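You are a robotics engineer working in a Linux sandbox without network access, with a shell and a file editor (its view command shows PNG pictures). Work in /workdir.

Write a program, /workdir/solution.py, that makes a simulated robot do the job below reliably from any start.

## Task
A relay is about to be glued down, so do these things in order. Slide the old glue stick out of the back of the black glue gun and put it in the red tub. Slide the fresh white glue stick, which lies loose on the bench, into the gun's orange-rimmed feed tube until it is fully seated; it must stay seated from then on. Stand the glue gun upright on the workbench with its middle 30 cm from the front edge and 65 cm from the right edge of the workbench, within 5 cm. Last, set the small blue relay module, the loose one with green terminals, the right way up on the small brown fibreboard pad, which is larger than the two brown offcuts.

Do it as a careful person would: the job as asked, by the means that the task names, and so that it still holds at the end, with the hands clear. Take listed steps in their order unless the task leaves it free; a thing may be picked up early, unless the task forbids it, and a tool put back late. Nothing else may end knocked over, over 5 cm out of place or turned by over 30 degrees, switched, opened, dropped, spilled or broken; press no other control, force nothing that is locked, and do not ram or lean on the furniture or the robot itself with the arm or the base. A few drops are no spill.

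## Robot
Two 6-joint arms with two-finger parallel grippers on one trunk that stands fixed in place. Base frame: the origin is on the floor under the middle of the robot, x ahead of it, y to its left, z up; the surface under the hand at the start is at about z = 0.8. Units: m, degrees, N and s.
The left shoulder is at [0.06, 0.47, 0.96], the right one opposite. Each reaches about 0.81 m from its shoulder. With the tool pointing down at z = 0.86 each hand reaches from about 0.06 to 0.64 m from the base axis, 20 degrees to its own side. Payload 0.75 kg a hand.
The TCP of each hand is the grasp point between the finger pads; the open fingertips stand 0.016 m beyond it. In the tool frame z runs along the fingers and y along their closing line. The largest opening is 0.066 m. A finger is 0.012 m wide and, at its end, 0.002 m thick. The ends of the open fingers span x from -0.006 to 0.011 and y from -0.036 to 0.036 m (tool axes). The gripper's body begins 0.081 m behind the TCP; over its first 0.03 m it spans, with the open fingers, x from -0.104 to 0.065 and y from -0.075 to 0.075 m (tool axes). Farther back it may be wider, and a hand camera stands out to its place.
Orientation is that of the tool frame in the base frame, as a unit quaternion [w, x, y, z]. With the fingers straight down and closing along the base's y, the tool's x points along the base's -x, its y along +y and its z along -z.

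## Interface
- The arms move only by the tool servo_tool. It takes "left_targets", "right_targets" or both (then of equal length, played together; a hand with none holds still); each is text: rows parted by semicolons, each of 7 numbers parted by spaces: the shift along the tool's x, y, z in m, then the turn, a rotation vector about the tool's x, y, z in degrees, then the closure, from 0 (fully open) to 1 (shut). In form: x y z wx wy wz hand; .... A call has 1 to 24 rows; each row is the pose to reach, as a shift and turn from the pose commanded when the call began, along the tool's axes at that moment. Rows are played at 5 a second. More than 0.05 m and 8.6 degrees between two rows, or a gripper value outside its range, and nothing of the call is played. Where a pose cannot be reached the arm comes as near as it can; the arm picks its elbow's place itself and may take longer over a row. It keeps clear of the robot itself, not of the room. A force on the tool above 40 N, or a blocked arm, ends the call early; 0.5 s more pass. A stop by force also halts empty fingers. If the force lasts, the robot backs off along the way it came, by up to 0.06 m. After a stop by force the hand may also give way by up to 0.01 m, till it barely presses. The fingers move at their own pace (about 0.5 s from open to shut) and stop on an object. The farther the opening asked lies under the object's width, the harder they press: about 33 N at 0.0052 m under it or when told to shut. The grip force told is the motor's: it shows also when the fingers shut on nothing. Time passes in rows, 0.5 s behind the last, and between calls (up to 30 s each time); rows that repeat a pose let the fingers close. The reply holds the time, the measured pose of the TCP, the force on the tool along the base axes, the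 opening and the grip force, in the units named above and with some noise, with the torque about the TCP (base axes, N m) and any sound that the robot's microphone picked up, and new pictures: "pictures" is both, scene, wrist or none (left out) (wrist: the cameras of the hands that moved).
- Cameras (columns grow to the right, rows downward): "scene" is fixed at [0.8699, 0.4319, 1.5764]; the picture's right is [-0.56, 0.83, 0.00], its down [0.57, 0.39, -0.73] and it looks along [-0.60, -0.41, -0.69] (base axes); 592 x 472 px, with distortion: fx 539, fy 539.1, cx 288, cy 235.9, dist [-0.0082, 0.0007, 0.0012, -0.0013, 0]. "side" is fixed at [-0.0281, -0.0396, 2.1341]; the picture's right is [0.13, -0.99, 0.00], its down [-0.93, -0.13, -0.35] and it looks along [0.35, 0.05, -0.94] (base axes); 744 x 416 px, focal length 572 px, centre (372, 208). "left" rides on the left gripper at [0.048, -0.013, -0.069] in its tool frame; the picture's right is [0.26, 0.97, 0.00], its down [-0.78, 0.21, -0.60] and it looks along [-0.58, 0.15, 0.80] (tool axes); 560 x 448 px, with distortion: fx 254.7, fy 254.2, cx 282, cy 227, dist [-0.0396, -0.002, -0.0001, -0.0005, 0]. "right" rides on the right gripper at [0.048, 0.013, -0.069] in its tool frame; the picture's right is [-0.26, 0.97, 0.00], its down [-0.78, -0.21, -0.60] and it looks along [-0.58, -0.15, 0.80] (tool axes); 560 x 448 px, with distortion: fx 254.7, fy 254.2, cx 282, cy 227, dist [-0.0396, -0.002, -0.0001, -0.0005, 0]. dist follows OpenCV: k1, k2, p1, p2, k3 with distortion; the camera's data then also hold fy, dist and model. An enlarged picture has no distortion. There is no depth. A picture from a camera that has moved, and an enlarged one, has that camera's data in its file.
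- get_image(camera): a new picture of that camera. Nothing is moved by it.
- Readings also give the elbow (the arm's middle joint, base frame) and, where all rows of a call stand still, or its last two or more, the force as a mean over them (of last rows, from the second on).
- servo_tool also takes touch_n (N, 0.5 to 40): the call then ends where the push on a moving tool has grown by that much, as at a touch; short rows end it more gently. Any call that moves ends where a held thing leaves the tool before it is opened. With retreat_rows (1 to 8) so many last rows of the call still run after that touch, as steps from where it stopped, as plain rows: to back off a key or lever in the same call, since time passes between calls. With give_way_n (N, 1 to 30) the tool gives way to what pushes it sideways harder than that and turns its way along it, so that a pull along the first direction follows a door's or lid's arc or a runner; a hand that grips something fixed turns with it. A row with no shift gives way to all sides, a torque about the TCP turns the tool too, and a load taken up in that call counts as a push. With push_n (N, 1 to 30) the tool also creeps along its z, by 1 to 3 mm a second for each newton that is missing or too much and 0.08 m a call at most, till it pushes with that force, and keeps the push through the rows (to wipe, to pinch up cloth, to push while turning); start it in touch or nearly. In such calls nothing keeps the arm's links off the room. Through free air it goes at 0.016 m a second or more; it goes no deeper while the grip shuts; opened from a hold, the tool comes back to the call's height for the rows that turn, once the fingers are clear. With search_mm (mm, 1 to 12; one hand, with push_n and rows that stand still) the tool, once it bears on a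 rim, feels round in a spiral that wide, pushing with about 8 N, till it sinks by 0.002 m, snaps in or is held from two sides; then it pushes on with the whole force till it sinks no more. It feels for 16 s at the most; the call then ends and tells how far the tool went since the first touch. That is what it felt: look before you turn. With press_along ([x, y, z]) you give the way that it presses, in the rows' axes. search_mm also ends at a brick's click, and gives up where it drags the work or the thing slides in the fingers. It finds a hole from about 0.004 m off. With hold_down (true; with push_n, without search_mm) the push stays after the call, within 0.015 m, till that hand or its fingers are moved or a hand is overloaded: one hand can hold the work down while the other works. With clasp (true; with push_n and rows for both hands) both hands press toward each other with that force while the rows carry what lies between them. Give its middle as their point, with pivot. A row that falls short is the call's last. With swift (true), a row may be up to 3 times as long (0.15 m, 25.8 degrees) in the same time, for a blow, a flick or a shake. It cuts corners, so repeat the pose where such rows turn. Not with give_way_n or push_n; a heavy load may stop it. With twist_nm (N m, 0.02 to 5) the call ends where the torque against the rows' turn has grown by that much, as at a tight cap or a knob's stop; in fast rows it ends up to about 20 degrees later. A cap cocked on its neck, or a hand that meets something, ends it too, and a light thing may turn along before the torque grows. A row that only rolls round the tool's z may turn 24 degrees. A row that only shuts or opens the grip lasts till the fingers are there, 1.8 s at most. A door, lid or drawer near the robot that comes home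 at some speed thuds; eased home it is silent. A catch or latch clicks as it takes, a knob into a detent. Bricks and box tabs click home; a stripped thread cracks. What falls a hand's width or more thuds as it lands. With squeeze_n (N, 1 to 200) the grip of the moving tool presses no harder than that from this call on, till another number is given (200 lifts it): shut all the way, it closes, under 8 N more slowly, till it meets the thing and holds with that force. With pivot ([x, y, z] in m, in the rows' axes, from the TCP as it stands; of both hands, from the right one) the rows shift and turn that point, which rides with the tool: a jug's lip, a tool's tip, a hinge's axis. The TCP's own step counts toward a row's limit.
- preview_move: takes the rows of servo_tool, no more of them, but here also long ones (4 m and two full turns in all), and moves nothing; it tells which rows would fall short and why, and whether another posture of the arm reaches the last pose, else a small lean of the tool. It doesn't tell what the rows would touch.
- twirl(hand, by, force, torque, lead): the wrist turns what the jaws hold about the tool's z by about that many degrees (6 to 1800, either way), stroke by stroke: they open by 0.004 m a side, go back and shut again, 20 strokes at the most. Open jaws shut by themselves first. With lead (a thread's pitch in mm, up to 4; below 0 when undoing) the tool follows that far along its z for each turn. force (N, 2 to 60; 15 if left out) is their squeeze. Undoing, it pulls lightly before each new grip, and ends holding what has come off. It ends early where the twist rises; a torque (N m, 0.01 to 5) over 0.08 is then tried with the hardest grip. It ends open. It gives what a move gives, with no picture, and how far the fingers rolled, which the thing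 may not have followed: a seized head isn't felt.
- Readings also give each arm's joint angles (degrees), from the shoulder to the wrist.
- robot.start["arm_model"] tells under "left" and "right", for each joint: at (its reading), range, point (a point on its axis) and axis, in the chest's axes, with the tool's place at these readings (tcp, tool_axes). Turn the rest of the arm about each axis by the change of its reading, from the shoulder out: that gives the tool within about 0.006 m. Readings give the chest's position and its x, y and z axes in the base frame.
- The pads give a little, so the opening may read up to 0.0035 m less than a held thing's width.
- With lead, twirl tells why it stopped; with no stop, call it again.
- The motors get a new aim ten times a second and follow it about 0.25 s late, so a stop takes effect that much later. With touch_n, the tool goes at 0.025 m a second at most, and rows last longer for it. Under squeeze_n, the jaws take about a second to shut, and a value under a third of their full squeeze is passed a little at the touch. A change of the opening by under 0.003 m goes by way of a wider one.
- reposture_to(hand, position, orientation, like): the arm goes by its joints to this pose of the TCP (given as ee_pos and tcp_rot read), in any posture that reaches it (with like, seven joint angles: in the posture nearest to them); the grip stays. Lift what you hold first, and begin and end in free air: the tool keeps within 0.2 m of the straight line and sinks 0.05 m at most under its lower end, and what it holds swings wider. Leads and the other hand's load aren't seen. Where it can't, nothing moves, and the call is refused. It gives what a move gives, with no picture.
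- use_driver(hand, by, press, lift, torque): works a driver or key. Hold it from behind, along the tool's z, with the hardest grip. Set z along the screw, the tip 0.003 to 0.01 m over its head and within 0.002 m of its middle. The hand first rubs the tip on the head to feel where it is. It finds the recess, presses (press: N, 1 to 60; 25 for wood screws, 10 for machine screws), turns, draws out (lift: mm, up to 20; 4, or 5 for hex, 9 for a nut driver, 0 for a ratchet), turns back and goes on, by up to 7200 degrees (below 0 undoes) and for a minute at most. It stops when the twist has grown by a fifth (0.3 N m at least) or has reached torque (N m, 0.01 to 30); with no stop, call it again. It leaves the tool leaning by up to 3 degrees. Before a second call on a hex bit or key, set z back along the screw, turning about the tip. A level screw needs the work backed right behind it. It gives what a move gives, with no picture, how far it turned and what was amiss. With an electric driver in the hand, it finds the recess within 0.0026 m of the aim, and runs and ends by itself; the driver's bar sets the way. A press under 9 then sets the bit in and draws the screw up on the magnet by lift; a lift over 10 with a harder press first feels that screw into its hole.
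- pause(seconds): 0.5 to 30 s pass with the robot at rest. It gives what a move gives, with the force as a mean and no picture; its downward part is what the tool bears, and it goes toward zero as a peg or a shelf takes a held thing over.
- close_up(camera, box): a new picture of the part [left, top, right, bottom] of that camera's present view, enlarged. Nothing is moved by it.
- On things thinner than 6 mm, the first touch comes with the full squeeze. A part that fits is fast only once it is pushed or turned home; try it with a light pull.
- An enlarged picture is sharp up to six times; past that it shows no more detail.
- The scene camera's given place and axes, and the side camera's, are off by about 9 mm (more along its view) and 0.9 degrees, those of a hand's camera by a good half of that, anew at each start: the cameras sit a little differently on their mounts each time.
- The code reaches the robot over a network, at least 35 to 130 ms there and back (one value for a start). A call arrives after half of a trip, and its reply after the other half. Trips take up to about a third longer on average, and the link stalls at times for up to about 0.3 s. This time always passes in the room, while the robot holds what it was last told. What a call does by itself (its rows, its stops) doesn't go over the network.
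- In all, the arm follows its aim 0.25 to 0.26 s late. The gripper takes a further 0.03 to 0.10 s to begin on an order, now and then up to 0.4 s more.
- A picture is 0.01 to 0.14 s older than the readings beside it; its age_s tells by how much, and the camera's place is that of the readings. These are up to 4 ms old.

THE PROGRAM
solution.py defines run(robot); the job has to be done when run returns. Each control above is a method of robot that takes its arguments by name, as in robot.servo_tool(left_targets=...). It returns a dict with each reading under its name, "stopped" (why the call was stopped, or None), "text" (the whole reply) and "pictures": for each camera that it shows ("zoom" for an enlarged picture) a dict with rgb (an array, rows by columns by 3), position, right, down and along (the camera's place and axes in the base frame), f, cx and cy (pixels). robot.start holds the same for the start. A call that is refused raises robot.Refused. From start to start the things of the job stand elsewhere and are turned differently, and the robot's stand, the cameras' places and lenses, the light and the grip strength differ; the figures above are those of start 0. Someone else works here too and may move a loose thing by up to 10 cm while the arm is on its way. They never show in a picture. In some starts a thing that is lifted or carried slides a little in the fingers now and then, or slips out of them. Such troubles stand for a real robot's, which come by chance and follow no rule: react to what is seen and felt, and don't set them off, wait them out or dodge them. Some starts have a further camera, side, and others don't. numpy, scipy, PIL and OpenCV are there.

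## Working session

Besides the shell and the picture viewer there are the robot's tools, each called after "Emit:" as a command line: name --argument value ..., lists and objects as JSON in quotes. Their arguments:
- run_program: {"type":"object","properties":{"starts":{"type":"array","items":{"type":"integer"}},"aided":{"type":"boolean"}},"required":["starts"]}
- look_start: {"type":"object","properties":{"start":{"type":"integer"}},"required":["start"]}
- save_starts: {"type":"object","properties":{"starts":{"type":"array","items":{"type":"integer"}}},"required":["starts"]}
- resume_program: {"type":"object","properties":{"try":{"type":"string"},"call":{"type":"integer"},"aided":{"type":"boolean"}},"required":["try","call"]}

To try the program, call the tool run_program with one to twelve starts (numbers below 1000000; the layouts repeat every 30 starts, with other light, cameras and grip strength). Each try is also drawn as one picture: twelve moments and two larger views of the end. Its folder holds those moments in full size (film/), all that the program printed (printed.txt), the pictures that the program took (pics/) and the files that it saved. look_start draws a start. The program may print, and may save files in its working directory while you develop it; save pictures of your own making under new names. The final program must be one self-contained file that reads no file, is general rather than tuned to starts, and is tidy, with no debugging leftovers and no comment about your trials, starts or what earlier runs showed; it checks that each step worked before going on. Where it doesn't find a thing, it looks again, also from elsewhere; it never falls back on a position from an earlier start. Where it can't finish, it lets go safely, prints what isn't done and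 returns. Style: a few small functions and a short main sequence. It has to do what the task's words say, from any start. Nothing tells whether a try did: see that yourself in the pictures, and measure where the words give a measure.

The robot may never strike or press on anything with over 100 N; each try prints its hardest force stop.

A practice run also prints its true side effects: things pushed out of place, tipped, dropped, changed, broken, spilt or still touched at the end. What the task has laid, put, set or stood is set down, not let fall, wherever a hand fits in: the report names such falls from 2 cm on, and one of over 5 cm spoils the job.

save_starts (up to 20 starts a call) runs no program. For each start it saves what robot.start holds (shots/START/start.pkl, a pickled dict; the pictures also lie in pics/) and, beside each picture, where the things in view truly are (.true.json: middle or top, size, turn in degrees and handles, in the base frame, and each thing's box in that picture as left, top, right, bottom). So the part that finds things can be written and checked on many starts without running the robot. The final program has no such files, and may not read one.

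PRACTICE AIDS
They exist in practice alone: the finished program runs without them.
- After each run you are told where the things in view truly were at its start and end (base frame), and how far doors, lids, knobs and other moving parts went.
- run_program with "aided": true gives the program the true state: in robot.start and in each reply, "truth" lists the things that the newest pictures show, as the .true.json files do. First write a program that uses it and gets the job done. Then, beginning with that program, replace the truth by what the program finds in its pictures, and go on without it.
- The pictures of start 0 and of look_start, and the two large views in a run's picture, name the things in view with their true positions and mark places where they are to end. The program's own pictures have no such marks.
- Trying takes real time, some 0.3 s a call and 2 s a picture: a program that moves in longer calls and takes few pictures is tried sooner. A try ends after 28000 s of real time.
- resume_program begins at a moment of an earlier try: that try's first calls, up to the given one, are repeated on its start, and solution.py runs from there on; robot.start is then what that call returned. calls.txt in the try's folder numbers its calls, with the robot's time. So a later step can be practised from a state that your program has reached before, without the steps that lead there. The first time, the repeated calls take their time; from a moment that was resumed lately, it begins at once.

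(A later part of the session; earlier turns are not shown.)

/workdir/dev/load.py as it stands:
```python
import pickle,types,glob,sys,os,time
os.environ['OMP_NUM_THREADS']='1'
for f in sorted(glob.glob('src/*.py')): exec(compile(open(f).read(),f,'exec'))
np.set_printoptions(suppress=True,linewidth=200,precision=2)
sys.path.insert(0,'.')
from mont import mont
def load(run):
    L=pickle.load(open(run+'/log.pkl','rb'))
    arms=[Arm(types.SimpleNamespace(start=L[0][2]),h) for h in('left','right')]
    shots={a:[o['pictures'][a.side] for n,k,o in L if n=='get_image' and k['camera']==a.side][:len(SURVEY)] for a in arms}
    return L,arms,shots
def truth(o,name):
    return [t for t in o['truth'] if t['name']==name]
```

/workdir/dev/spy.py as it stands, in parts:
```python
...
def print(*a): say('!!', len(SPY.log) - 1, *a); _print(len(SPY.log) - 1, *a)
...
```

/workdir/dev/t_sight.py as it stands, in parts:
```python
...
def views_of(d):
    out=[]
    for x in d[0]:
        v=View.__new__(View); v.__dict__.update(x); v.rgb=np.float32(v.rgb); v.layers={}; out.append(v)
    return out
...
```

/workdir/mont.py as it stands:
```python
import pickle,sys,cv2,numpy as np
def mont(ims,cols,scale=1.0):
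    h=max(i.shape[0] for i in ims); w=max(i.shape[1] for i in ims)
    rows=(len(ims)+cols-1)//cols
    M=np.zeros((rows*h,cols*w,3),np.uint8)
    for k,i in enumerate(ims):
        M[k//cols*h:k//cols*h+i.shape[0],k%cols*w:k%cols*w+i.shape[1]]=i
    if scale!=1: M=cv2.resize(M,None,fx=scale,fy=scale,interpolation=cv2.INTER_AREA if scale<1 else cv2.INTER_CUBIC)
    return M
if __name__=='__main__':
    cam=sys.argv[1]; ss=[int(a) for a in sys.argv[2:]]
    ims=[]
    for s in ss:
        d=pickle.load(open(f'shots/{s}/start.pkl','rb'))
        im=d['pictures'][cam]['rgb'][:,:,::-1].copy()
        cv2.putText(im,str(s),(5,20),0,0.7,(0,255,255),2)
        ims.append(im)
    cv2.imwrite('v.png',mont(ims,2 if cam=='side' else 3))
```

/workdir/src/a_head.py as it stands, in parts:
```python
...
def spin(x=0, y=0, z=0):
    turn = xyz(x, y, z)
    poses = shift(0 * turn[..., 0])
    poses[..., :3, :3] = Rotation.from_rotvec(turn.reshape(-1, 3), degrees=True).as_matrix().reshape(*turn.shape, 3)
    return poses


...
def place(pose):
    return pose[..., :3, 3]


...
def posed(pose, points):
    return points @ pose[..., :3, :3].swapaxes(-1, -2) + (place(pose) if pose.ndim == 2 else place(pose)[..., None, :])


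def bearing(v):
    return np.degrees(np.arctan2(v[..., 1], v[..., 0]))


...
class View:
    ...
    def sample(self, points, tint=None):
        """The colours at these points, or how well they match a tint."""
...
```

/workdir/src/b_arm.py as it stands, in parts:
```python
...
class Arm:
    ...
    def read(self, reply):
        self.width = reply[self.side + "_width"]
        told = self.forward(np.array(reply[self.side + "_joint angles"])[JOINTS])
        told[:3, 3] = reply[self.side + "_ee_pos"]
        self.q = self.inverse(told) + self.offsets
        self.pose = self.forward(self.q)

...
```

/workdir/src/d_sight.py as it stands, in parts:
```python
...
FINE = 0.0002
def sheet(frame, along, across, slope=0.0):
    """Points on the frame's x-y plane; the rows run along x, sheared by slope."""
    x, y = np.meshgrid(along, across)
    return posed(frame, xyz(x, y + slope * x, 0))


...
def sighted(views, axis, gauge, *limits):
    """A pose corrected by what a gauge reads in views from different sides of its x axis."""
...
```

```bash
cd /workdir && sed -n '331,$p' src/e_job.py; cat dev/spy.py dev/ed.py dev/t_sight.py
```

```text
                arm.settle(hand(depth), place(arm.held @ TIP), 0.0004)
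                say("   step", depth, place(inv(scene.gun.pose @ MOUTH) @ arm.pose @ arm.held @ TIP) * 1000)
            arm.glide(hand(0.009), 0.01)
            mouth = scene.gun.pose @ MOUTH
            mouth = sighted([arm.other.zoom(place(mouth), 0.08)], mouth, ring_gauge)
            say("   entered", place(inv(mouth) @ arm.pose @ arm.held @ TIP) * 1000)
            if place(inv(mouth) @ arm.pose @ arm.held @ TIP)[0] > 0.003:
                return
    raise Trouble("the fresh stick does not find the feed tube")


def slide(arm, length):
    """Move the held stick along its own axis."""
    arm.glide(arm.pose @ arm.held @ shift(length) @ inv(arm.held), 0.02)


def let_go(scene):
    """Set down whatever is still held and bring both hands clear."""
    for arm in sorted(scene.arms, key=lambda arm: arm.closure):
        arm.anchor()
        if arm.load:
            arm.load.pose = arm.pose @ arm.held
        if arm.holding() and arm.load is scene.gun:
            put(arm, shift(*place(arm.load.pose)[:2], BENCH) @ spin(z=bearing(arm.load.pose[:, 0])), low=True)
        elif arm.holding():
            slide(arm, -0.07 * (scene.gun.distance(place(arm.load.pose @ TIP)) < 0.03))
            put(arm, scene.easiest(arm, *scene.free_places(arm.load)))
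        elif arm.closure or place(arm.pose)[2] < OVERHEAD - 0.05:
            release(arm)
        park(arm)


# ---------------------------------------------------------------- the steps
# Each step looks first: it returns True if it sees its work done, and otherwise takes it further.

def survey(scene):
    """find the bench and the things on it"""
    shots = tour(scene.arms)
    say(calibrate(scene.arms, shots))
    views = [arm.view(picture) for arm in scene.arms for picture in shots[arm]]
    corner = bench_corner(views)
    top = sheet(corner, np.arange(0.02, 0.6, 0.01), np.arange(0.02, 1.2, 0.01))
    taken = top[ndimage.binary_opening(bareness(views, top) < 0.3, np.ones((2, 2)))]
    for thing in scene.things:
        score, thing.pose = thing.spot(views, TILES, 0.1)
        note("survey", thing, score)
        if score < SURE:
            find(scene, thing)
        taken = taken[cKDTree(posed(thing.pose, thing.points)[:, :2]).query(taken[:, :2])[0] > 0.025 + thing.height / 3]
    scene.clutter = np.vstack([taken + (0, 0, height) for height in (0, 0.02, 0.04)])
    scene.goal, scene.top = posed(corner, xyz(0.3, 0.65, 0)), top[::2, ::2].reshape(-1, 3)
    return True


def side_seats(scene):
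    """Poses of a seated stick that a hand holds from the side, leaving the view from above free."""
    return scene.seats(rolls=ROUND[abs(abs(ROUND) - 80) < 45])


def fetch_gun(scene):
    """bring the glue gun within reach of both hands"""
    gun, fresh = scene.gun, scene.fresh
    find(scene, gun)
    if norm(place(gun.pose) - MIDDLE) < 0.13 and gun.pose[0, 0] < -0.8:
        return True
    way = scene.plan(gun, gun.turns(), *scene.work_places(), fresh)
    if scene.stick_in_way(way.goal):
        gun.pose = way.goal
        places, gun.pose = scene.stopovers(fresh, side_seats(scene)), way.start
        find(scene, fresh)
        move(fresh, scene.plan(fresh, fresh.turns(), *places))
    move(gun, way)
    return False


def discard_old(scene):
    """slide the old stick out of the gun and put it in the tub"""
    old, tub = scene.old, scene.tub
    if old.pose is not None:
        find(scene, tub)
        inside = sheet(tub.pose @ shift(z=0.005), np.arange(-0.05, 0.05, 0.001), np.arange(-0.04, 0.04, 0.001))
        share = look(nearer(scene, tub), tub.middle(), (85, 90)).sample(inside, pale).mean()
        say("in tub", share)
        if share > 0.02:
            return True
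    depth = stick_depth(scene)
    if depth:
        arm = seize(old, scene.plan(old, scene.seats(depth), scene.tub_places()), scene.gun)
        slide(arm, -depth - 0.013)
    elif old.pose is not None:
        arm = lift(old, way_for(scene, old, scene.tub_places()))
    else:
        raise Trouble("no stick is seen in the gun")
    for _ in range(3):
        if confirm(arm, tub, scene.easiest(arm, scene.tub_places()) @ inv(arm.held)):
            break
        find(scene, tub)
        park(arm.other)
    put(arm, scene.easiest(arm, scene.tub_places()))
    return False


def feed_fresh(scene):
    """slide the fresh stick into the feed tube until it is seated"""
    fresh, depth = scene.fresh, stick_depth(scene)
    if depth > SEAT_DEPTH - 0.003:
        return True
    if depth:
        arm = seize(fresh, scene.plan(fresh, scene.seats(depth), scene.seats()), scene.gun)
    else:
        way = way_for(scene, fresh, side_seats(scene))
        arm = lift(fresh, way)
        thread(scene, arm, angles(inv(scene.gun.pose @ MOUTH) @ way.goal)[0])
    slide(arm, SEAT_DEPTH + TEST * (not depth) - place(inv(scene.gun.pose @ MOUTH) @ arm.pose @ arm.held @ TIP)[0])
    note("slid", scene.gun, 0)
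    release(arm)
    return False


def stand_gun(scene):
    """stand the glue gun at its place"""
    gun = scene.gun
    find(scene, gun)
    if norm(place(gun.pose) - scene.goal) < 0.025:
        scene.fresh.pose = scene.seats()[0]
        return True
    move(gun, scene.plan(gun, gun.turns(), every(shift(*scene.goal), spin(z=(150, 165, 180))), 0, scene.fresh))
    return False


def set_relay(scene):
    """set the relay on the pad"""
    relay, pad = scene.relay, scene.pad
    find(scene, pad)
    if norm(place(relay.pose - pad.pose)) < 0.1:
        find(scene, relay)
        say("on pad", place(inv(pad.pose) @ relay.pose) * 1000)
        if norm(place(relay.pose - pad.pose)) < 0.012:
            return True
    move(relay, way_for(scene, relay, every(pad.pose @ shift(z=pad.height), spin(z=ROUND)), pad))
    return False


def check_seat(scene):
    """keep the fresh stick seated"""
    return stick_depth(scene) > SEAT_DEPTH - 0.003


def achieve(robot, scene, step):
    """Repeat a step until it is seen to be done, letting go after every mishap."""
    for _ in range(8):
        try:
            if step(scene):
                return True
        except (Trouble, robot.Refused) as trouble:
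            print(f"While trying to {step.__doc__}: {trouble}")
            try:
                let_go(scene)
            except (Trouble, robot.Refused) as trouble:
                print("let go:", trouble)
                let_go(scene)
    return False


TEST = -0.015


def run(robot):
    scene = Scene(robot)
    steps = [survey, fetch_gun, discard_old, feed_fresh, stand_gun, set_relay, check_seat]
    while steps and achieve(robot, scene, steps[0]):
        steps.pop(0)
    let_go(scene)
    for step in steps:
        print("Not done:", step.__doc__)

import pickle as _pk, traceback as _tb
DUMP = []; LOG = []
class Spy:
    def __init__(s, robot):
        s._r = robot; s.log = [('start', {}, robot.start)]; s.start = robot.start; s.Refused = robot.Refused
    def __getattr__(s, name):
        def f(**k):
            o = getattr(s._r, name)(**k); s.log.append((name, k, o)); return o
        return f
    def save(s):
        _pk.dump(LOG, open('settle.pkl', 'wb'))
        _pk.dump(s.log, open('log.pkl', 'wb'))
        _pk.dump([([dict(v.__dict__, layers={}, rgb=np.float16(v.rgb)) for v in d[0]], *d[1:]) for d in DUMP], open('dump.pkl', 'wb'))
np.set_printoptions(suppress=True, linewidth=200, precision=1)
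_NAMES = {'glue gun': 'glue gun', 'fresh stick': 'hot glue stick', 'old stick': 'hot glue stick', 'relay': 'relay module', 'tub': 'spent cell tub', 'pad': 'fibreboard mounting pad'}
def note(what, thing, score):
    T = [t for t in SPY.log[-1][2].get('truth', []) if t['name'] == _NAMES[thing.name]]
    out = f'[{len(SPY.log) - 1}] {what} {thing.name} {score:.2f} at {place(thing.pose) * 1000} {bearing(thing.pose[:, 0]):.1f}'
    if T:
        t = min(T, key=lambda t: norm(t['centre'] - place(thing.pose)))
        out += f" err {(posed(thing.pose, xyz(0, 0, min(thing.height / 2, 0.06))) - t['centre']) * 1000} {(bearing(thing.pose[:, 0]) - t['yaw'] + 45) % 90 - 45:.1f} tilt {t['tilt']}"
    say(out)
_F = open('say.txt', 'w'); _print = print
def say(*a): _print(*a, file=_F, flush=True)
def print(*a): say('!!', len(SPY.log) - 1, *a); _print(len(SPY.log) - 1, *a)
PEEK = True
def peek(point, span=0.14):
    if not PEEK: return
    p = SPY.start['pictures']['scene']; v = View(p, camera_pose(p), np.eye(4), 255, 0); size = np.array(v.rgb.shape[1::-1])
    half = size / 2 * np.clip(span / norm(point - place(v.camera)) * v.focal[1] / size[1], 0.17, 0.95)
    m = np.clip(v.pixels(point), half, size - half)
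    SPY.close_up(camera='scene', box=[int(x) for x in np.r_[m - half, m + half]])
_run = run
def run(robot):
    global SPY
    SPY = Spy(robot)
    try: _run(SPY)
    except Exception: print(_tb.format_exc()[-600:])
    finally: SPY.save()
def sub(f,a,b):
    f='src/'+{'a':'a_head','b':'b_arm','c':'c_things','d':'d_sight','e':'e_job'}[f]+'.py' if len(f)==1 else f
    s=open(f).read(); assert s.count(a)==1,(f,a,s.count(a)); open(f,'w').write(s.replace(a,b))
def cut(f,a,b,new):
    f='src/'+{'a':'a_head','b':'b_arm','c':'c_things','d':'d_sight','e':'e_job'}[f]+'.py' if len(f)==1 else f
    s=open(f).read(); assert s.count(a)==1,(f,a,s.count(a)); i=s.index(a); j=s.index(b,i+1) if b else len(s); open(f,'w').write(s[:i]+new+s[j:])
exec(open('dev/load.py').read())
def views_of(d):
    out=[]
    for x in d[0]:
        v=View.__new__(View); v.__dict__.update(x); v.rgb=np.float32(v.rgb); v.layers={}; out.append(v)
    return out
if __name__=='__main__':
  ims=[]
  for r in sys.argv[1:]:
    for d in pickle.load(open(r+'/dump.pkl','rb')):
        V=views_of(d); axis=d[1]
        for v in V:
            fr=axis@spin(x=bearing(posed(inv(axis), place(v.camera))[1:]) - 90)
            t=np.arange(-0.02,0.02,FINE); S=sheet(fr,t,t)
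            c=v.sample(S); o=v.sample(S,orange)
            hsv=cv2.cvtColor(c,cv2.COLOR_RGB2HSV); m=(hsv[...,1]*hsv[...,2]>0.15)
            print(np.percentile(hsv[m],[5,50,95],axis=0).T, np.ptp(np.argwhere(o>0.5),axis=0)*FINE*1000)
            ims+=[np.uint8(np.clip(c[...,::-1]*200,0,255)),np.uint8(np.dstack([o]*3)*255)]
  cv2.imwrite('v.png',mont(ims,4,1.5))
```

```bash
cd /workdir && cat dev/load.py; ls runs; cat > dev/t_ring.py <<'EOF'
exec(open('dev/t_sight.py').read().split("if __name__")[0])
ims=[]
for r in sys.argv[1:]:
    for n,d in enumerate(pickle.load(open(r+'/dump.pkl','rb'))):
        V=views_of(d); axis=d[1]
        try:
            out=sighted(V,axis,ring_gauge); ok=True
        except Trouble: ok=False
        print(r[-8:],n,ok, place(out-axis)*1000 if ok else '')
        if not ok:
          for v in V:
            fr=axis@spin(x=bearing(posed(inv(axis), place(v.camera))[1:]) - 90)
            t=np.arange(-0.03,0.03,FINE); S=sheet(fr,t,t)
            c=v.sample(S); o=v.sample(S,orange)
            ims+=[np.uint8(np.clip(c[...,::-1]*200,0,255)),np.uint8(np.dstack([o]*3)*255)]
cv2.imwrite('v.png',mont(ims[:40],8,0.6))
EOF
python dev/t_ring.py runs/015_start*
```

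```text
import pickle,types,glob,sys,os,time
os.environ['OMP_NUM_THREADS']='1'
for f in sorted(glob.glob('src/*.py')): exec(compile(open(f).read(),f,'exec'))
np.set_printoptions(suppress=True,linewidth=200,precision=2)
sys.path.insert(0,'.')
from mont import mont
def load(run):
    L=pickle.load(open(run+'/log.pkl','rb'))
    arms=[Arm(types.SimpleNamespace(start=L[0][2]),h) for h in('left','right')]
    shots={a:[o['pictures'][a.side] for n,k,o in L if n=='get_image' and k['camera']==a.side][:len(SURVEY)] for a in arms}
    return L,arms,shots
def truth(o,name):
    return [t for t in o['truth'] if t['name']==name]
003_start0
004_start0
005_start27
006_start0
006_start27
006_start9
007_start7
007_start9
008_start29
009_start29
010_start29
010_start3
010_start7
011_start29
012_start1
012_start2
012_start29
013_start0
013_start29
014_start0
014_start29
015_start1
015_start2
015_start3
015_start4
015_start5
015_start6
016_start4
5_start1 0 True [ 3.82 -3.61 -1.86]
5_start1 1 True [ 2.56 -2.55 -2.36]
5_start1 2 True [ 4.19  0.48 -2.51]
5_start1 3 True [ 2.35 -2.23 -2.17]
5_start1 4 True [ 2.65 -5.57 -2.52]
5_start1 5 True [ 1.96 -2.04 -2.15]
5_start1 6 True [ 2.88  0.27 -2.35]
5_start1 7 True [ 2.48 -2.2  -2.51]
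5_start2 0 True [-2.03  1.7  -3.04]
5_start2 1 True [-1.48  1.19 -2.95]
5_start2 2 True [-0.03  1.15 -2.65]
5_start2 3 True [-0.8   1.14 -2.91]
5_start2 4 True [-0.08 -0.45  0.28]
5_start2 5 True [-2.1   0.24  0.49]
5_start2 6 True [-0.34 -0.81 -2.6 ]
5_start2 7 True [-1.41  0.96 -3.1 ]
5_start2 8 True [-1.35  0.75 -3.26]
5_start2 9 True [-1.92  1.42 -3.55]
5_start2 10 True [-0.47  0.84 -3.2 ]
5_start2 11 True [-1.58  0.96 -3.3 ]
5_start3 0 True [-0.77 -0.47 -2.62]
5_start3 1 True [ 2.63  0.38 -3.6 ]
5_start3 2 True [0.25 0.67 1.59]
5_start3 3 True [-0.41 -0.33 -3.14]
5_start3 4 False 
5_start3 5 True [ 1.34 -0.43 -3.51]
5_start3 6 False 
5_start3 7 False 
5_start3 8 False 
5_start3 9 False 
5_start4 0 False 
5_start4 1 True [ 2.4   0.08 -4.29]
5_start4 2 True [ 2.59  0.34 -4.15]
5_start4 3 False 
5_start4 4 False 
5_start4 5 False 
5_start4 6 True [ 1.63  0.41 -3.36]
5_start4 7 True [ 0.77  0.6  -3.51]
5_start4 8 True [ 0.57 -1.    1.85]
5_start4 9 True [-2.76 -0.01  0.56]
5_start4 10 False 
5_start4 11 True [ 2.48 -0.46 -4.34]
5_start5 0 True [-0.17  1.52 -1.24]
5_start5 1 False 
5_start5 2 True [ 1.9   0.08 -2.39]
5_start5 3 True [-0.09  0.88 -0.34]
5_start5 4 True [-3.56  0.62 -0.45]
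5_start5 5 True [ 2.11 -1.58 -1.13]
5_start5 6 True [ 1.97 -1.18 -1.25]
5_start5 7 True [ 0.86 -0.79 -2.17]
5_start5 8 False 
5_start5 9 True [ 1.39 -0.64 -3.03]
5_start5 10 False 
5_start6 0 True [-3.59  0.52 -1.51]
5_start6 1 True [-1.4   0.91 -0.32]
5_start6 2 True [ 1.76 -0.46  0.23]
5_start6 3 True [-1.82  2.11 -1.67]
5_start6 4 False 
5_start6 5 True [ 0.23  1.28 -1.66]
5_start6 6 False 
5_start6 7 False 
5_start6 8 True [ 2.7   0.97 -1.07]
5_start6 9 True [-1.48 -0.2  -1.61]
```

View /workdir/v.png

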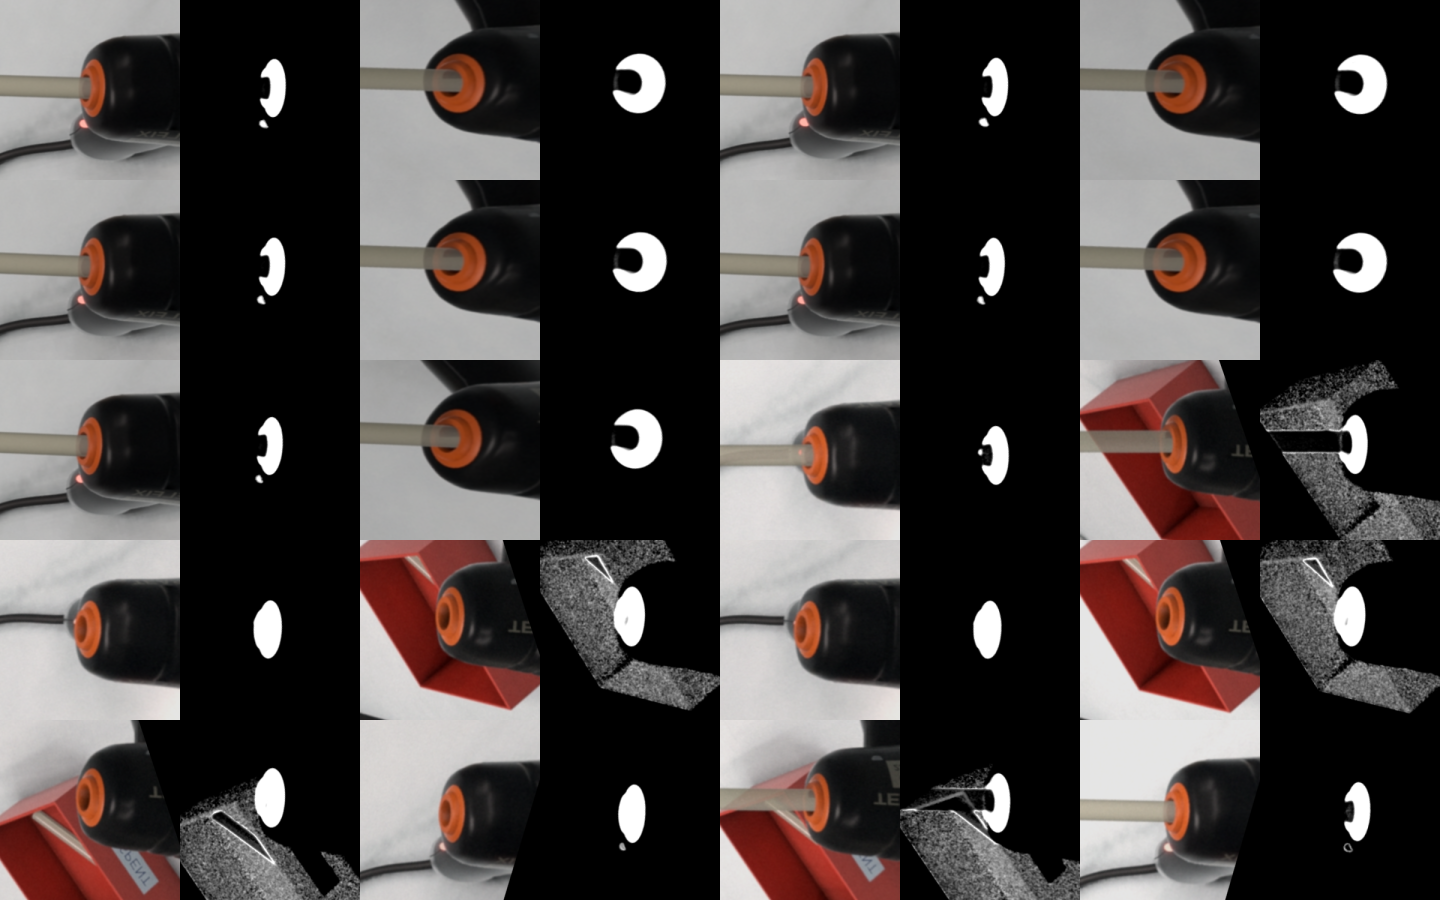

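```bash
cd /workdir && cat > dev/t_ring2.py <<'EOF'
exec(open('dev/t_sight.py').read().split("if __name__")[0])
for r in sys.argv[1:]:
    try: D=pickle.load(open(r+'/dump.pkl','rb'))
    except Exception as e: continue
    H=[];S_=[];Vv=[];G=[]
    for n,d in enumerate(D):
        try: V=views_of(d); axis=d[1]
        except Exception: continue
        for v in V:
            fr=axis@spin(x=bearing(posed(inv(axis), place(v.camera))[1:]) - 90)
            t=np.arange(-0.02,0.02,FINE); S=sheet(fr,t,t)
            c=v.sample(S); hsv=cv2.cvtColor(c,cv2.COLOR_RGB2HSV); h=(hsv[...,0]+180)%360-180
            m=ndimage.binary_opening((h>11)&(h<32)&(hsv[...,1]>0.5)&(hsv[...,1]*hsv[...,2]>0.2),iterations=3)
            l,k=ndimage.label(m)
            if not k: continue
            m=l==np.argmax(np.bincount(l[m]))
            H+=list(h[m]);S_+=list(hsv[...,1][m]);Vv+=list(hsv[...,2][m])
            y,x=t[np.argwhere(m)].T; e=posed(inv(fr),place(v.camera)); tn=-e[0]/e[2]
            G.append((np.degrees(np.arctan(tn)),np.ptp(y)*1000,(x.max()-0.00965*tn)*1000,(x.max()-0.00965*tn-x.min()-0.007*tn)*1000,(x.max()-0.00965*tn-(x.max()+x.min())/2)*1000))
    if not H: continue
    G=np.array(G)
    print(r[5:],len(G),'hue',np.percentile(H,[2,50,98]),'sat',np.percentile(S_,[2,50,98]),'val',np.percentile(Vv,[2,50,98]),'dia',np.percentile(G[:,1],[0,50,100]),'far',np.percentile(G[:,2],[10,50,90]),'len',np.percentile(G[:,3],[50,90]),'old',np.percentile(G[:,4],[10,90]))
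EOF
python dev/t_ring2.py runs/01[0-6]_start*
```

```text
013_start0 2 hue [13.57 17.07 18.74] sat [0.58 0.77 0.9 ] val [0.26 0.71 0.93] dia [19.2 19.4 19.6] far [0.92 1.26 1.6 ] len [2.38 2.6 ] old [0.22 0.5 ]
014_start0 6 hue [13.87 17.46 19.41] sat [0.57 0.78 0.91] val [0.29 0.81 1.02] dia [18.8 19.3 19.8] far [0.06 0.85 1.24] len [2.68 3.05] old [0.61 0.75]
015_start1 16 hue [14.2  17.43 18.88] sat [0.55 0.77 0.87] val [0.36 0.79 0.92] dia [18.6 19.2 19.6] far [-3.47 -1.99  0.16] len [1.26 1.92] old [-0.57  0.47]
015_start2 24 hue [14.72 18.03 19.45] sat [0.57 0.78 0.89] val [0.35 0.86 1.06] dia [19.2 19.8 20. ] far [2.06 2.99 3.83] len [2.54 3.21] old [0.11 0.69]
015_start3 20 hue [14.26 17.39 19.03] sat [0.56 0.78 0.89] val [0.32 0.74 0.88] dia [19.  19.4 19.8] far [0.19 1.98 3.7 ] len [2.   3.27] old [0.26 0.66]
015_start4 24 hue [14.28 17.66 19.52] sat [0.55 0.76 0.91] val [0.34 0.89 1.09] dia [18.6 19.5 20. ] far [-0.15  1.28  2.87] len [2.56 3.5 ] old [0.23 0.96]
015_start5 22 hue [13.98 17.34 30.58] sat [0.52 0.77 0.88] val [0.34 0.78 0.93] dia [19.  19.4 19.8] far [-0.54  1.31  3.28] len [2.36 2.94] old [0.28 0.86]
015_start6 20 hue [13.97 17.56 19.38] sat [0.56 0.77 0.87] val [0.35 0.86 1.05] dia [19.  19.6 20.2] far [-0.3   2.38  4.76] len [2.23 3.44] old [0.36 0.64]
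```

```bash
cd /workdir && cat mp.py; ls runs/015_start1 runs/015_start1/film; ls runs/015_start1/pics | grep png | head -60 | tr '\n' ' '; head -30 runs/015_start1/say.txt
```

```text
import sys,cv2,glob,os
from mont import mont
# mp.py run cols scale patterns...
a=sys.argv[1].split(':'); run=glob.glob(f'runs/{int(a[0]):03d}_start'+(a[1] if len(a)>1 else '*'))[0]; cols=int(sys.argv[2]); sc=float(sys.argv[3])
fs=[]
for p in sys.argv[4:]: fs+=sorted(glob.glob(f'{run}/{p}.png' if '/' in p else f'{run}/pics/{p}.png'))
ims=[]
for f in fs:
    im=cv2.imread(f); cv2.putText(im,os.path.basename(f)[:-4],(5,20),0,0.7,(0,255,255),2); ims.append(im)
cv2.imwrite('v.png',mont(ims,cols,sc)); print(len(ims))
runs/015_start1:
calls.txt
dump.pkl
film
film.png
log.pkl
pics
printed.txt
say.txt
settle.pkl
solution.py

runs/015_start1/film:
00_0s.png
01_29s.png
02_73s.png
03_96s.png
04_115s.png
05_146s.png
06_173s.png
07_218s.png
08_259s.png
09_320s.png
10_377s.png
11_447s.png
000_left.png 000_right.png 000_scene.png 000_side.png 007_left.png 010_left.png 012_left.png 014_left.png 017_left.png 019_left.png 021_left.png 024_right.png 026_right.png 029_right.png 031_right.png 034_right.png 036_right.png 038_right.png 042_left.png 046_left.png 050_left.png 055_zoom.png 065_zoom.png 075_left.png 080_zoom.png 087_zoom.png 096_left.png 099_left.png 103_zoom.png 105_zoom.png 110_right.png 125_left.png 129_zoom.png 131_zoom.png 136_right.png 145_left.png 148_zoom.png 151_zoom.png 155_right.png 164_left.png 168_zoom.png 170_zoom.png 176_right.png 190_left.png 194_zoom.png 196_zoom.png 200_right.png 215_left.png 218_zoom.png 220_zoom.png 226_right.png 240_left.png 243_zoom.png 245_zoom.png 250_right.png 258_left.png 262_zoom.png 264_zoom.png 268_right.png 672
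[32] survey glue gun 0.52 at [670.   96.5 800. ] 113.0 err [ 1.  -4.5 -0.9] 0.0 tilt 0
[32] survey tub 0.69 at [ 462.5 -226.5  800. ] 105.5 err [-2.5 -1.5  0. ] -0.5 tilt 0
[32] survey fresh stick 0.41 at [364.8  58.4 800. ] 157.6 err [-0.2 -2.6 -0.5] -0.4 tilt 0
[32] survey relay 0.56 at [ 355.7 -141.8  800. ] 74.6 err [-2.3 -0.8  0.5] 0.6 tilt 0
[32] survey pad 0.64 at [445.2 211.2 800. ] 157.6 err [ 1.2 -2.8  0. ] -0.4 tilt 0
[35] find glue gun 0.68 at [671.   96.5 800. ] 114.3 err [ 2.  -4.5 -0.9] 1.3 tilt 0
[38] find fresh stick 0.65 at [364.8  57.4 800. ] 157.6 err [-0.2 -3.6 -0.5] -0.4 tilt 0
[41] confirm fresh stick 0.65 at [365.4  57.4 800. ] 157.6 err [ 0.4 -3.6 -0.5] -0.4 tilt 0
closed fresh stick left 4.1 True 0.0059 [-1.5 -1.2 -1.7]
down 0.0059 [-0.4  1.  -0.1]
[61] confirm glue gun 0.67 at [671.   95.5 800. ] 113.0 err [ 2.  -5.5 -0.9] 0.0 tilt 0
closed glue gun left 7.2 True 0.0403 [-1.5 -0.4 -1.7]
down 0.0348 [ 2.1  0.4 30.7]
[78] find glue gun 0.71 at [401.5  65.  800. ] 162.2 err [-6.5 -5.   0.1] -4.8 tilt 9
[81] find glue gun 0.74 at [403.  64. 800.] 160.2 err [-5.  -6.   0.1] -6.8 tilt 9
watch cost 5.2 cos 0.26
[86] rim glue gun 0.00 at [406.8  60.4 798.1] 160.2 err [-1.2 -9.6 -1.8] -6.8 tilt 9
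      gauge 0.98 [ 4.  -2.6 -3.1]
      gauge 0.93 [4.5 0.6 0.7]
      gauge 0.98 [-0.5 -0.2  0. ]
      gauge 0.92 [-0.5  0.2  0.7]
rear [41.7 -2.3 -2.4] [ 0.   3.2 -2.5] foot [ 0.1 -0.5 -0.1]
not confirmed glue gun 0.6853954530223155 [-24.    6.    1.9]
!! 90 While trying to slide the old stick out of the gun and put it in the tub: the glue gun is no longer where it was
[103] find glue gun 0.65 at [402.3  62.4 800. ] 157.5 err [-5.7 -7.6  0.1] -9.5 tilt 9
watch cost 5.1 cos 0.26
[108] rim glue gun 0.00 at [404.9  59.8 797.6] 157.5 err [ -3.1 -10.2  -2.3] -9.5 tilt 9
      gauge 0.93 [ 6.5 -1.2 -1.4]
      gauge 1.0 [6.5 1.  0.7]
```

```bash
cd /workdir && python mp.py 15:1 3 0.9 087_zoom 096_left 099_left 110_right 125_left 136_right
```

```text
6
```

View /workdir/v.png

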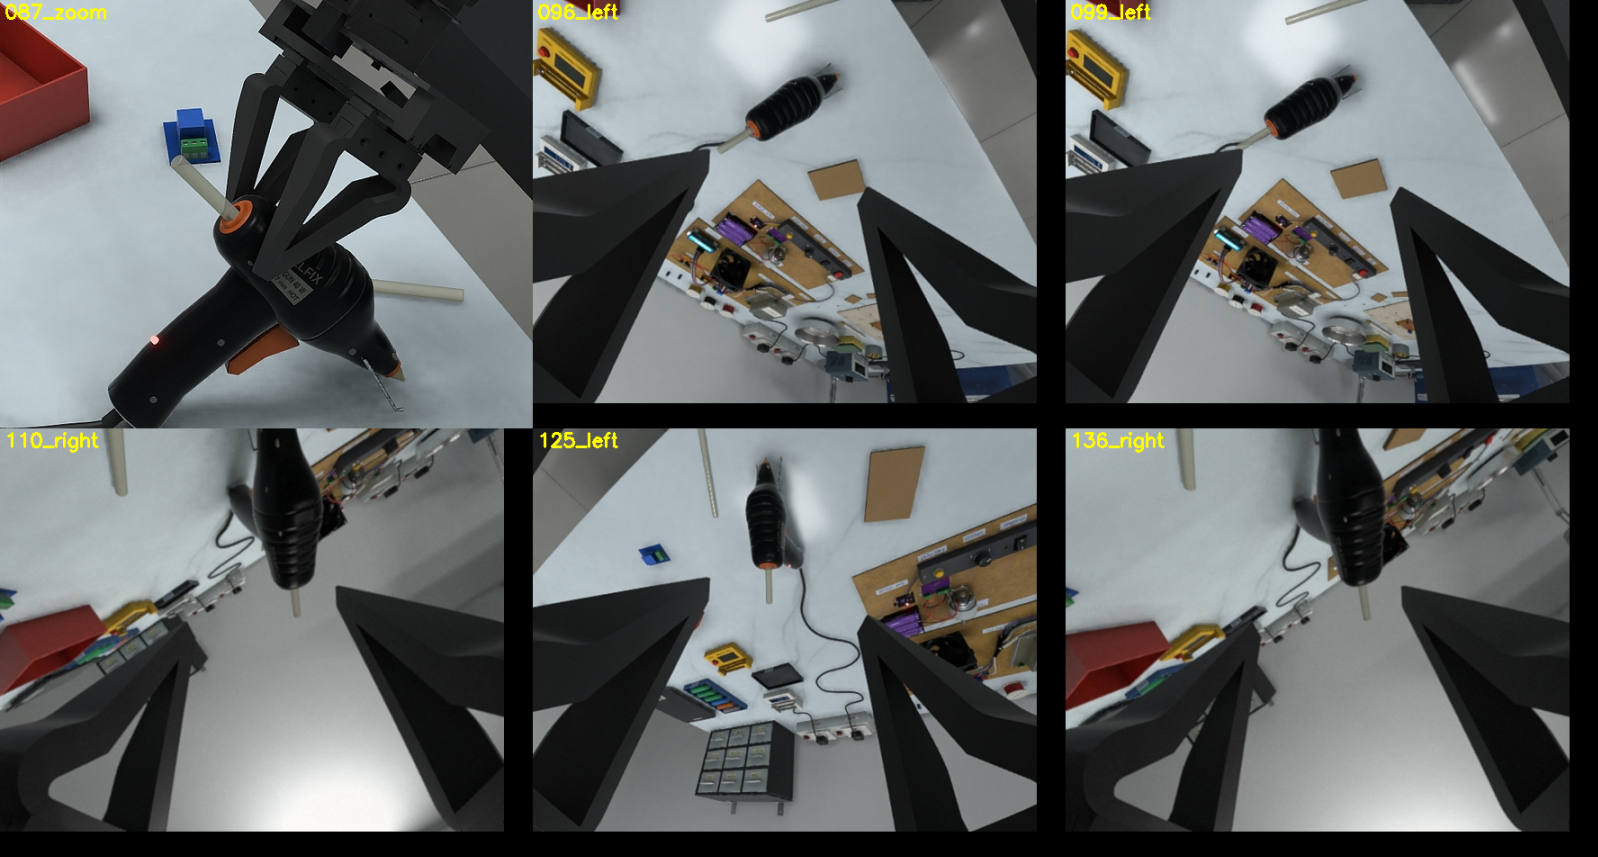

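```bash
cd /workdir && for s in 2 3 4 5 6; do echo == $s; grep -E "tip fix|step|entered|slid|closed fresh" runs/015_start$s/say.txt; done; grep -E "tip fix|step|entered|slid|closed fresh" runs/014_start0/say.txt
```

```text
== 2
!! 71 While trying to slide the old stick out of the gun and put it in the tub: the glue gun is no longer where it was
!! 143 While trying to slide the fresh stick into the feed tube until it is seated: the fresh stick is no longer where it was
closed fresh stick left 8.7 False 0.0058 [-0.8 -1.2 -3.1]
tip fix [ 1.2 -1.5  2.7] [-0.   0.5 -0.5]
   step -0.005 [-5.1 -0.1  0.1]
   step -0.003 [-2.7 -0.  -0.2]
   step -0.001 [ 0.6  0.5 -2.1]
   step 0.001 [-0.7  0.1  0.6]
   entered [ 0.5 -0.2 -1. ]
tip fix [ 0.5 -0.7 -0.4] [ 0.   0.5 -0.5]
   step -0.005 [-6.  -0.4  0.2]
   step -0.003 [-2.2 -0.3 -1.2]
   step -0.001 [-2.2  0.2  0.3]
   step 0.001 [ 1.3 -0.2 -0.1]
   entered [ 7.8 -0.4  0.6]
[244] slid glue gun 0.00 at [445.   -7.  797.9] 164.9 err [-1.  3. -1.] 2.9 tilt 1
closed fresh stick left 9.4 False 0.0058 [ 1.2  0.2 -0.7]
[273] slid glue gun 0.00 at [445.6  -6.3 800. ] 163.5 err [1.6 2.7 1.1] 1.5 tilt 1
closed fresh stick left 9.7 False 0.0058 [0.5 0.1 0. ]
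[307] slid glue gun 0.00 at [444.2  -6.4 800. ] 162.9 err [0.2 2.6 1.1] 0.9 tilt 1
closed fresh stick left 9.6 False 0.0058 [0.7 0.7 0.5]
[339] slid glue gun 0.00 at [443.9  -6.6 800. ] 163.5 err [1.9 2.4 1.1] 1.5 tilt 1
closed fresh stick left 9.6 False 0.0058 [-0.2 -0.2  0.6]
[369] slid glue gun 0.00 at [442.5  -5.7 800. ] 162.9 err [0.5 2.3 1.1] 0.9 tilt 1
closed fresh stick left 9.6 False 0.0058 [0.8 0.4 0.1]
[398] slid glue gun 0.00 at [442.   -5.9 800. ] 164.9 err [1.  2.1 1.1] 2.9 tilt 1
closed fresh stick left 9.6 False 0.0058 [-0.2 -0.3 -0.1]
[429] slid glue gun 0.00 at [440.9  -5.9 800. ] 163.5 err [0.9 2.1 1.1] 1.5 tilt 1
!! 440 Not done: slide the fresh stick into the feed tube until it is seated
== 3
closed fresh stick right 7.8 True 0.0058 [-4.  -0.8 -3. ]
closed fresh stick right 8.4 False 0.0058 [ 0.9 -1.7 -1.4]
tip fix [-3.7 -0.6 -1. ] [-0.   0.7  0.4]
   step -0.005 [-4.1  0.5  0. ]
   step -0.003 [-4.4  0.2  0.7]
   step -0.001 [0.9 0.7 1. ]
   step 0.001 [ 1.1  0.1 -0.3]
   entered [ 8.3  0.4 -0.7]
[198] slid glue gun 0.00 at [414.6  24.6 798. ] 159.5 err [ 1.6 -0.4 -0.9] -3.5 tilt 1
closed fresh stick left 9.0 False 0.0058 [ 1.2 -0.3 -0.1]
[226] slid glue gun 0.00 at [416.7  24.7 800. ] 164.9 err [ 4.7 -1.3  1.1] 1.9 tilt 1
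!! 240 While trying to slide the fresh stick into the feed tube until it is seated: the feed tube's rim is not in sight
closed fresh stick left 9.5 False 0.0058 [-0.2 -0.4  0.2]
[269] slid glue gun 0.00 at [415.5  23.3 800. ] 161.5 err [ 4.5 -2.7  1.1] -1.5 tilt 1
!! 283 While trying to slide the fresh stick into the feed tube until it is seated: the feed tube's rim is not in sight
!! 296 While trying to slide the fresh stick into the feed tube until it is seated: the feed tube's rim is not in sight
!! 309 While trying to slide the fresh stick into the feed tube until it is seated: the feed tube's rim is not in sight
!! 322 While trying to slide the fresh stick into the feed tube until it is seated: the feed tube's rim is not in sight
!! 331 Not done: slide the fresh stick into the feed tube until it is seated
== 4
closed fresh stick left 4.5 True 0.0057 [-1.5  0.3 -1.9]
!! 92 While trying to slide the old stick out of the gun and put it in the tub: the feed tube's rim is not in sight
!! 161 While trying to slide the fresh stick into the feed tube until it is seated: the left arm was stopped: stopped in row 1 (left hand): the force on the tool passed its limit at 40 N (the readings are from after the stop); the commanded pose is now the measured one
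!! 179 While trying to slide the fresh stick into the feed tube until it is seated: the feed tube's rim is not in sight
!! 192 While trying to slide the fresh stick into the feed tube until it is seated: the feed tube's rim is not in sight
!! 205 While trying to slide the fresh stick into the feed tube until it is seated: the feed tube's rim is not in sight
!! 225 While trying to slide the fresh stick into the feed tube until it is seated: the fresh stick is no longer where it was
closed fresh stick left 8.2 False 0.0059 [-1.3 -0.2 -0.6]
tip fix [-1.2  2.2 -1.6] [-0.   0.4  0.1]
   step -0.005 [-6.   0.3 -0.5]
   step -0.003 [-3.5 -0.3  0.4]
   step -0.001 [-2.   0.   0.6]
   step 0.001 [ 1.5  0.2 -1.6]
   entered [ 1.6 -1.4  0.1]
tip fix [-1.   1.  -0.6] [ 0.  0. -0.]
   step -0.005 [-7.5 -0.4  0. ]
   step -0.003 [-4.2 -0.1  1.7]
   step -0.001 [-0.8 -0.1  1.1]
   step 0.001 [0.5 0.2 0.8]
   entered [ 7.4 -0.1  0.4]
[333] slid glue gun 0.00 at [405.7  19.9 798.9] 159.5 err [-0.3 -3.1 -0. ] -2.5 tilt 1
!! 348 While trying to slide the fresh stick into the feed tube until it is seated: the feed tube's rim is not in sight
closed fresh stick left 9.2 False 0.0059 [ 0.9 -0.2  0.1]
[375] slid glue gun 0.00 at [407.2  22.5 800. ] 160.2 err [ 3.2 -0.5  1.1] -2.8 tilt 1
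!! 386 Not done: slide the fresh stick into the feed tube until it is seated
== 5
closed fresh stick left 4.4 True 0.0055 [-3.4  0.7 -2.2]
!! 136 While trying to slide the fresh stick into the feed tube until it is seated: the feed tube's rim is not in sight
closed fresh stick left 8.5 False 0.0058 [-3.   1.7 -1.2]
tip fix [-0.   0.8  0.6] [0.  0.7 0.2]
   step -0.005 [-4.3  0.5  0. ]
   step -0.003 [-4.4  0.2  0.3]
   step -0.001 [-2.1  0.2 -0.5]
   step 0.001 [-2.2  0.2  1.5]
   entered [-1.5  0.9  2.9]
tip fix [0.5 0.1 0.2] [-0.   0.3  0.3]
   step -0.005 [-4.   0.9  0. ]
   step -0.003 [-2.9  0.   0.4]
   step -0.001 [ 0.4 -0.3  0.2]
   step 0.001 [2.3 0.1 0. ]
   entered [ 9.1  0.5 -0.5]
[247] slid glue gun 0.00 at [430.6  26.6 796.8] 160.9 err [ 4.6  1.6 -2.1] -2.1 tilt 1
closed fresh stick left 9.6 False 0.0058 [-0.8 -0.3 -0.1]
[275] slid glue gun 0.00 at [433.2  26.  800. ] 164.2 err [8.2 0.  1.1] 1.2 tilt 1
closed fresh stick left 9.4 False 0.0055 [ 1.1 -0.1  0.4]
[303] slid glue gun 0.00 at [432.2  25.8 800. ] 162.9 err [ 9.2 -1.2  1.1] -0.1 tilt 1
closed fresh stick left 9.5 False 0.0055 [ 0.3  0.1 -0. ]
[331] slid glue gun 0.00 at [430.5  26.6 800. ] 164.2 err [ 7.5 -0.4  1.1] 1.2 tilt 1
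!! 345 While trying to slide the fresh stick into the feed tube until it is seated: the feed tube's rim is not in sight
closed fresh stick left 9.5 False 0.0058 [0.1 0.4 0.3]
[379] slid glue gun 0.00 at [429.9  26.4 800. ] 162.9 err [ 7.9 -0.6  1.1] -0.1 tilt 1
!! 394 While trying to slide the fresh stick into the feed tube until it is seated: the feed tube's rim is not in sight
!! 403 Not done: slide the fresh stick into the feed tube until it is seated
== 6
closed fresh stick left 4.0 True 0.0059 [ 0.3 -1.2 -3. ]
closed fresh stick left 8.5 False 0.0059 [-0.7 -1.2 -2.5]
tip fix [-2.2 -0.   2.3] [ 0.  -0.1 -1.1]
   step -0.005 [-5.3  0.2 -0.2]
   step -0.003 [-2.8 -0.2  0.1]
   step -0.001 [ 0.8  0.3 -0.1]
   step 0.001 [ 0.4  0.1 -0.5]
   entered [6.4 0.1 0.8]
[184] slid glue gun 0.00 at [420.2  26.6 799.9] 160.9 err [ 0.2 -5.4  1. ] -3.1 tilt 1
closed fresh stick left 9.0 False 0.0056 [ 0.3  0.5 -0.3]
[211] slid glue gun 0.00 at [419.4  26.7 800. ] 162.9 err [ 0.4 -5.3  1.1] -1.1 tilt 1
!! 226 While trying to slide the fresh stick into the feed tube until it is seated: the feed tube's rim is not in sight
closed fresh stick left 9.4 False 0.0059 [ 0.8  0.7 -0.5]
[252] slid glue gun 0.00 at [417.6  27.  800. ] 160.2 err [ 0.6 -5.   1.1] -3.8 tilt 1
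!! 266 While trying to slide the fresh stick into the feed tube until it is seated: the feed tube's rim is not in sight
!! 280 While trying to slide the fresh stick into the feed tube until it is seated: the feed tube's rim is not in sight
closed fresh stick left 9.1 False 0.0059 [ 1.2  0.4 -0.2]
[306] slid glue gun 0.00 at [416.3  26.5 800. ] 161.5 err [-0.7 -5.5  1.1] -2.5 tilt 1
closed fresh stick left 9.6 False 0.0056 [ 0.9  0.1 -0.4]
[331] slid glue gun 0.00 at [415.4  27.3 800. ] 162.2 err [ 0.4 -5.7  1.1] -1.8 tilt 1
!! 342 Not done: slide the fresh stick into the feed tube until it is seatedgrep: runs/014_start0/say.txt: No such file or directory
```

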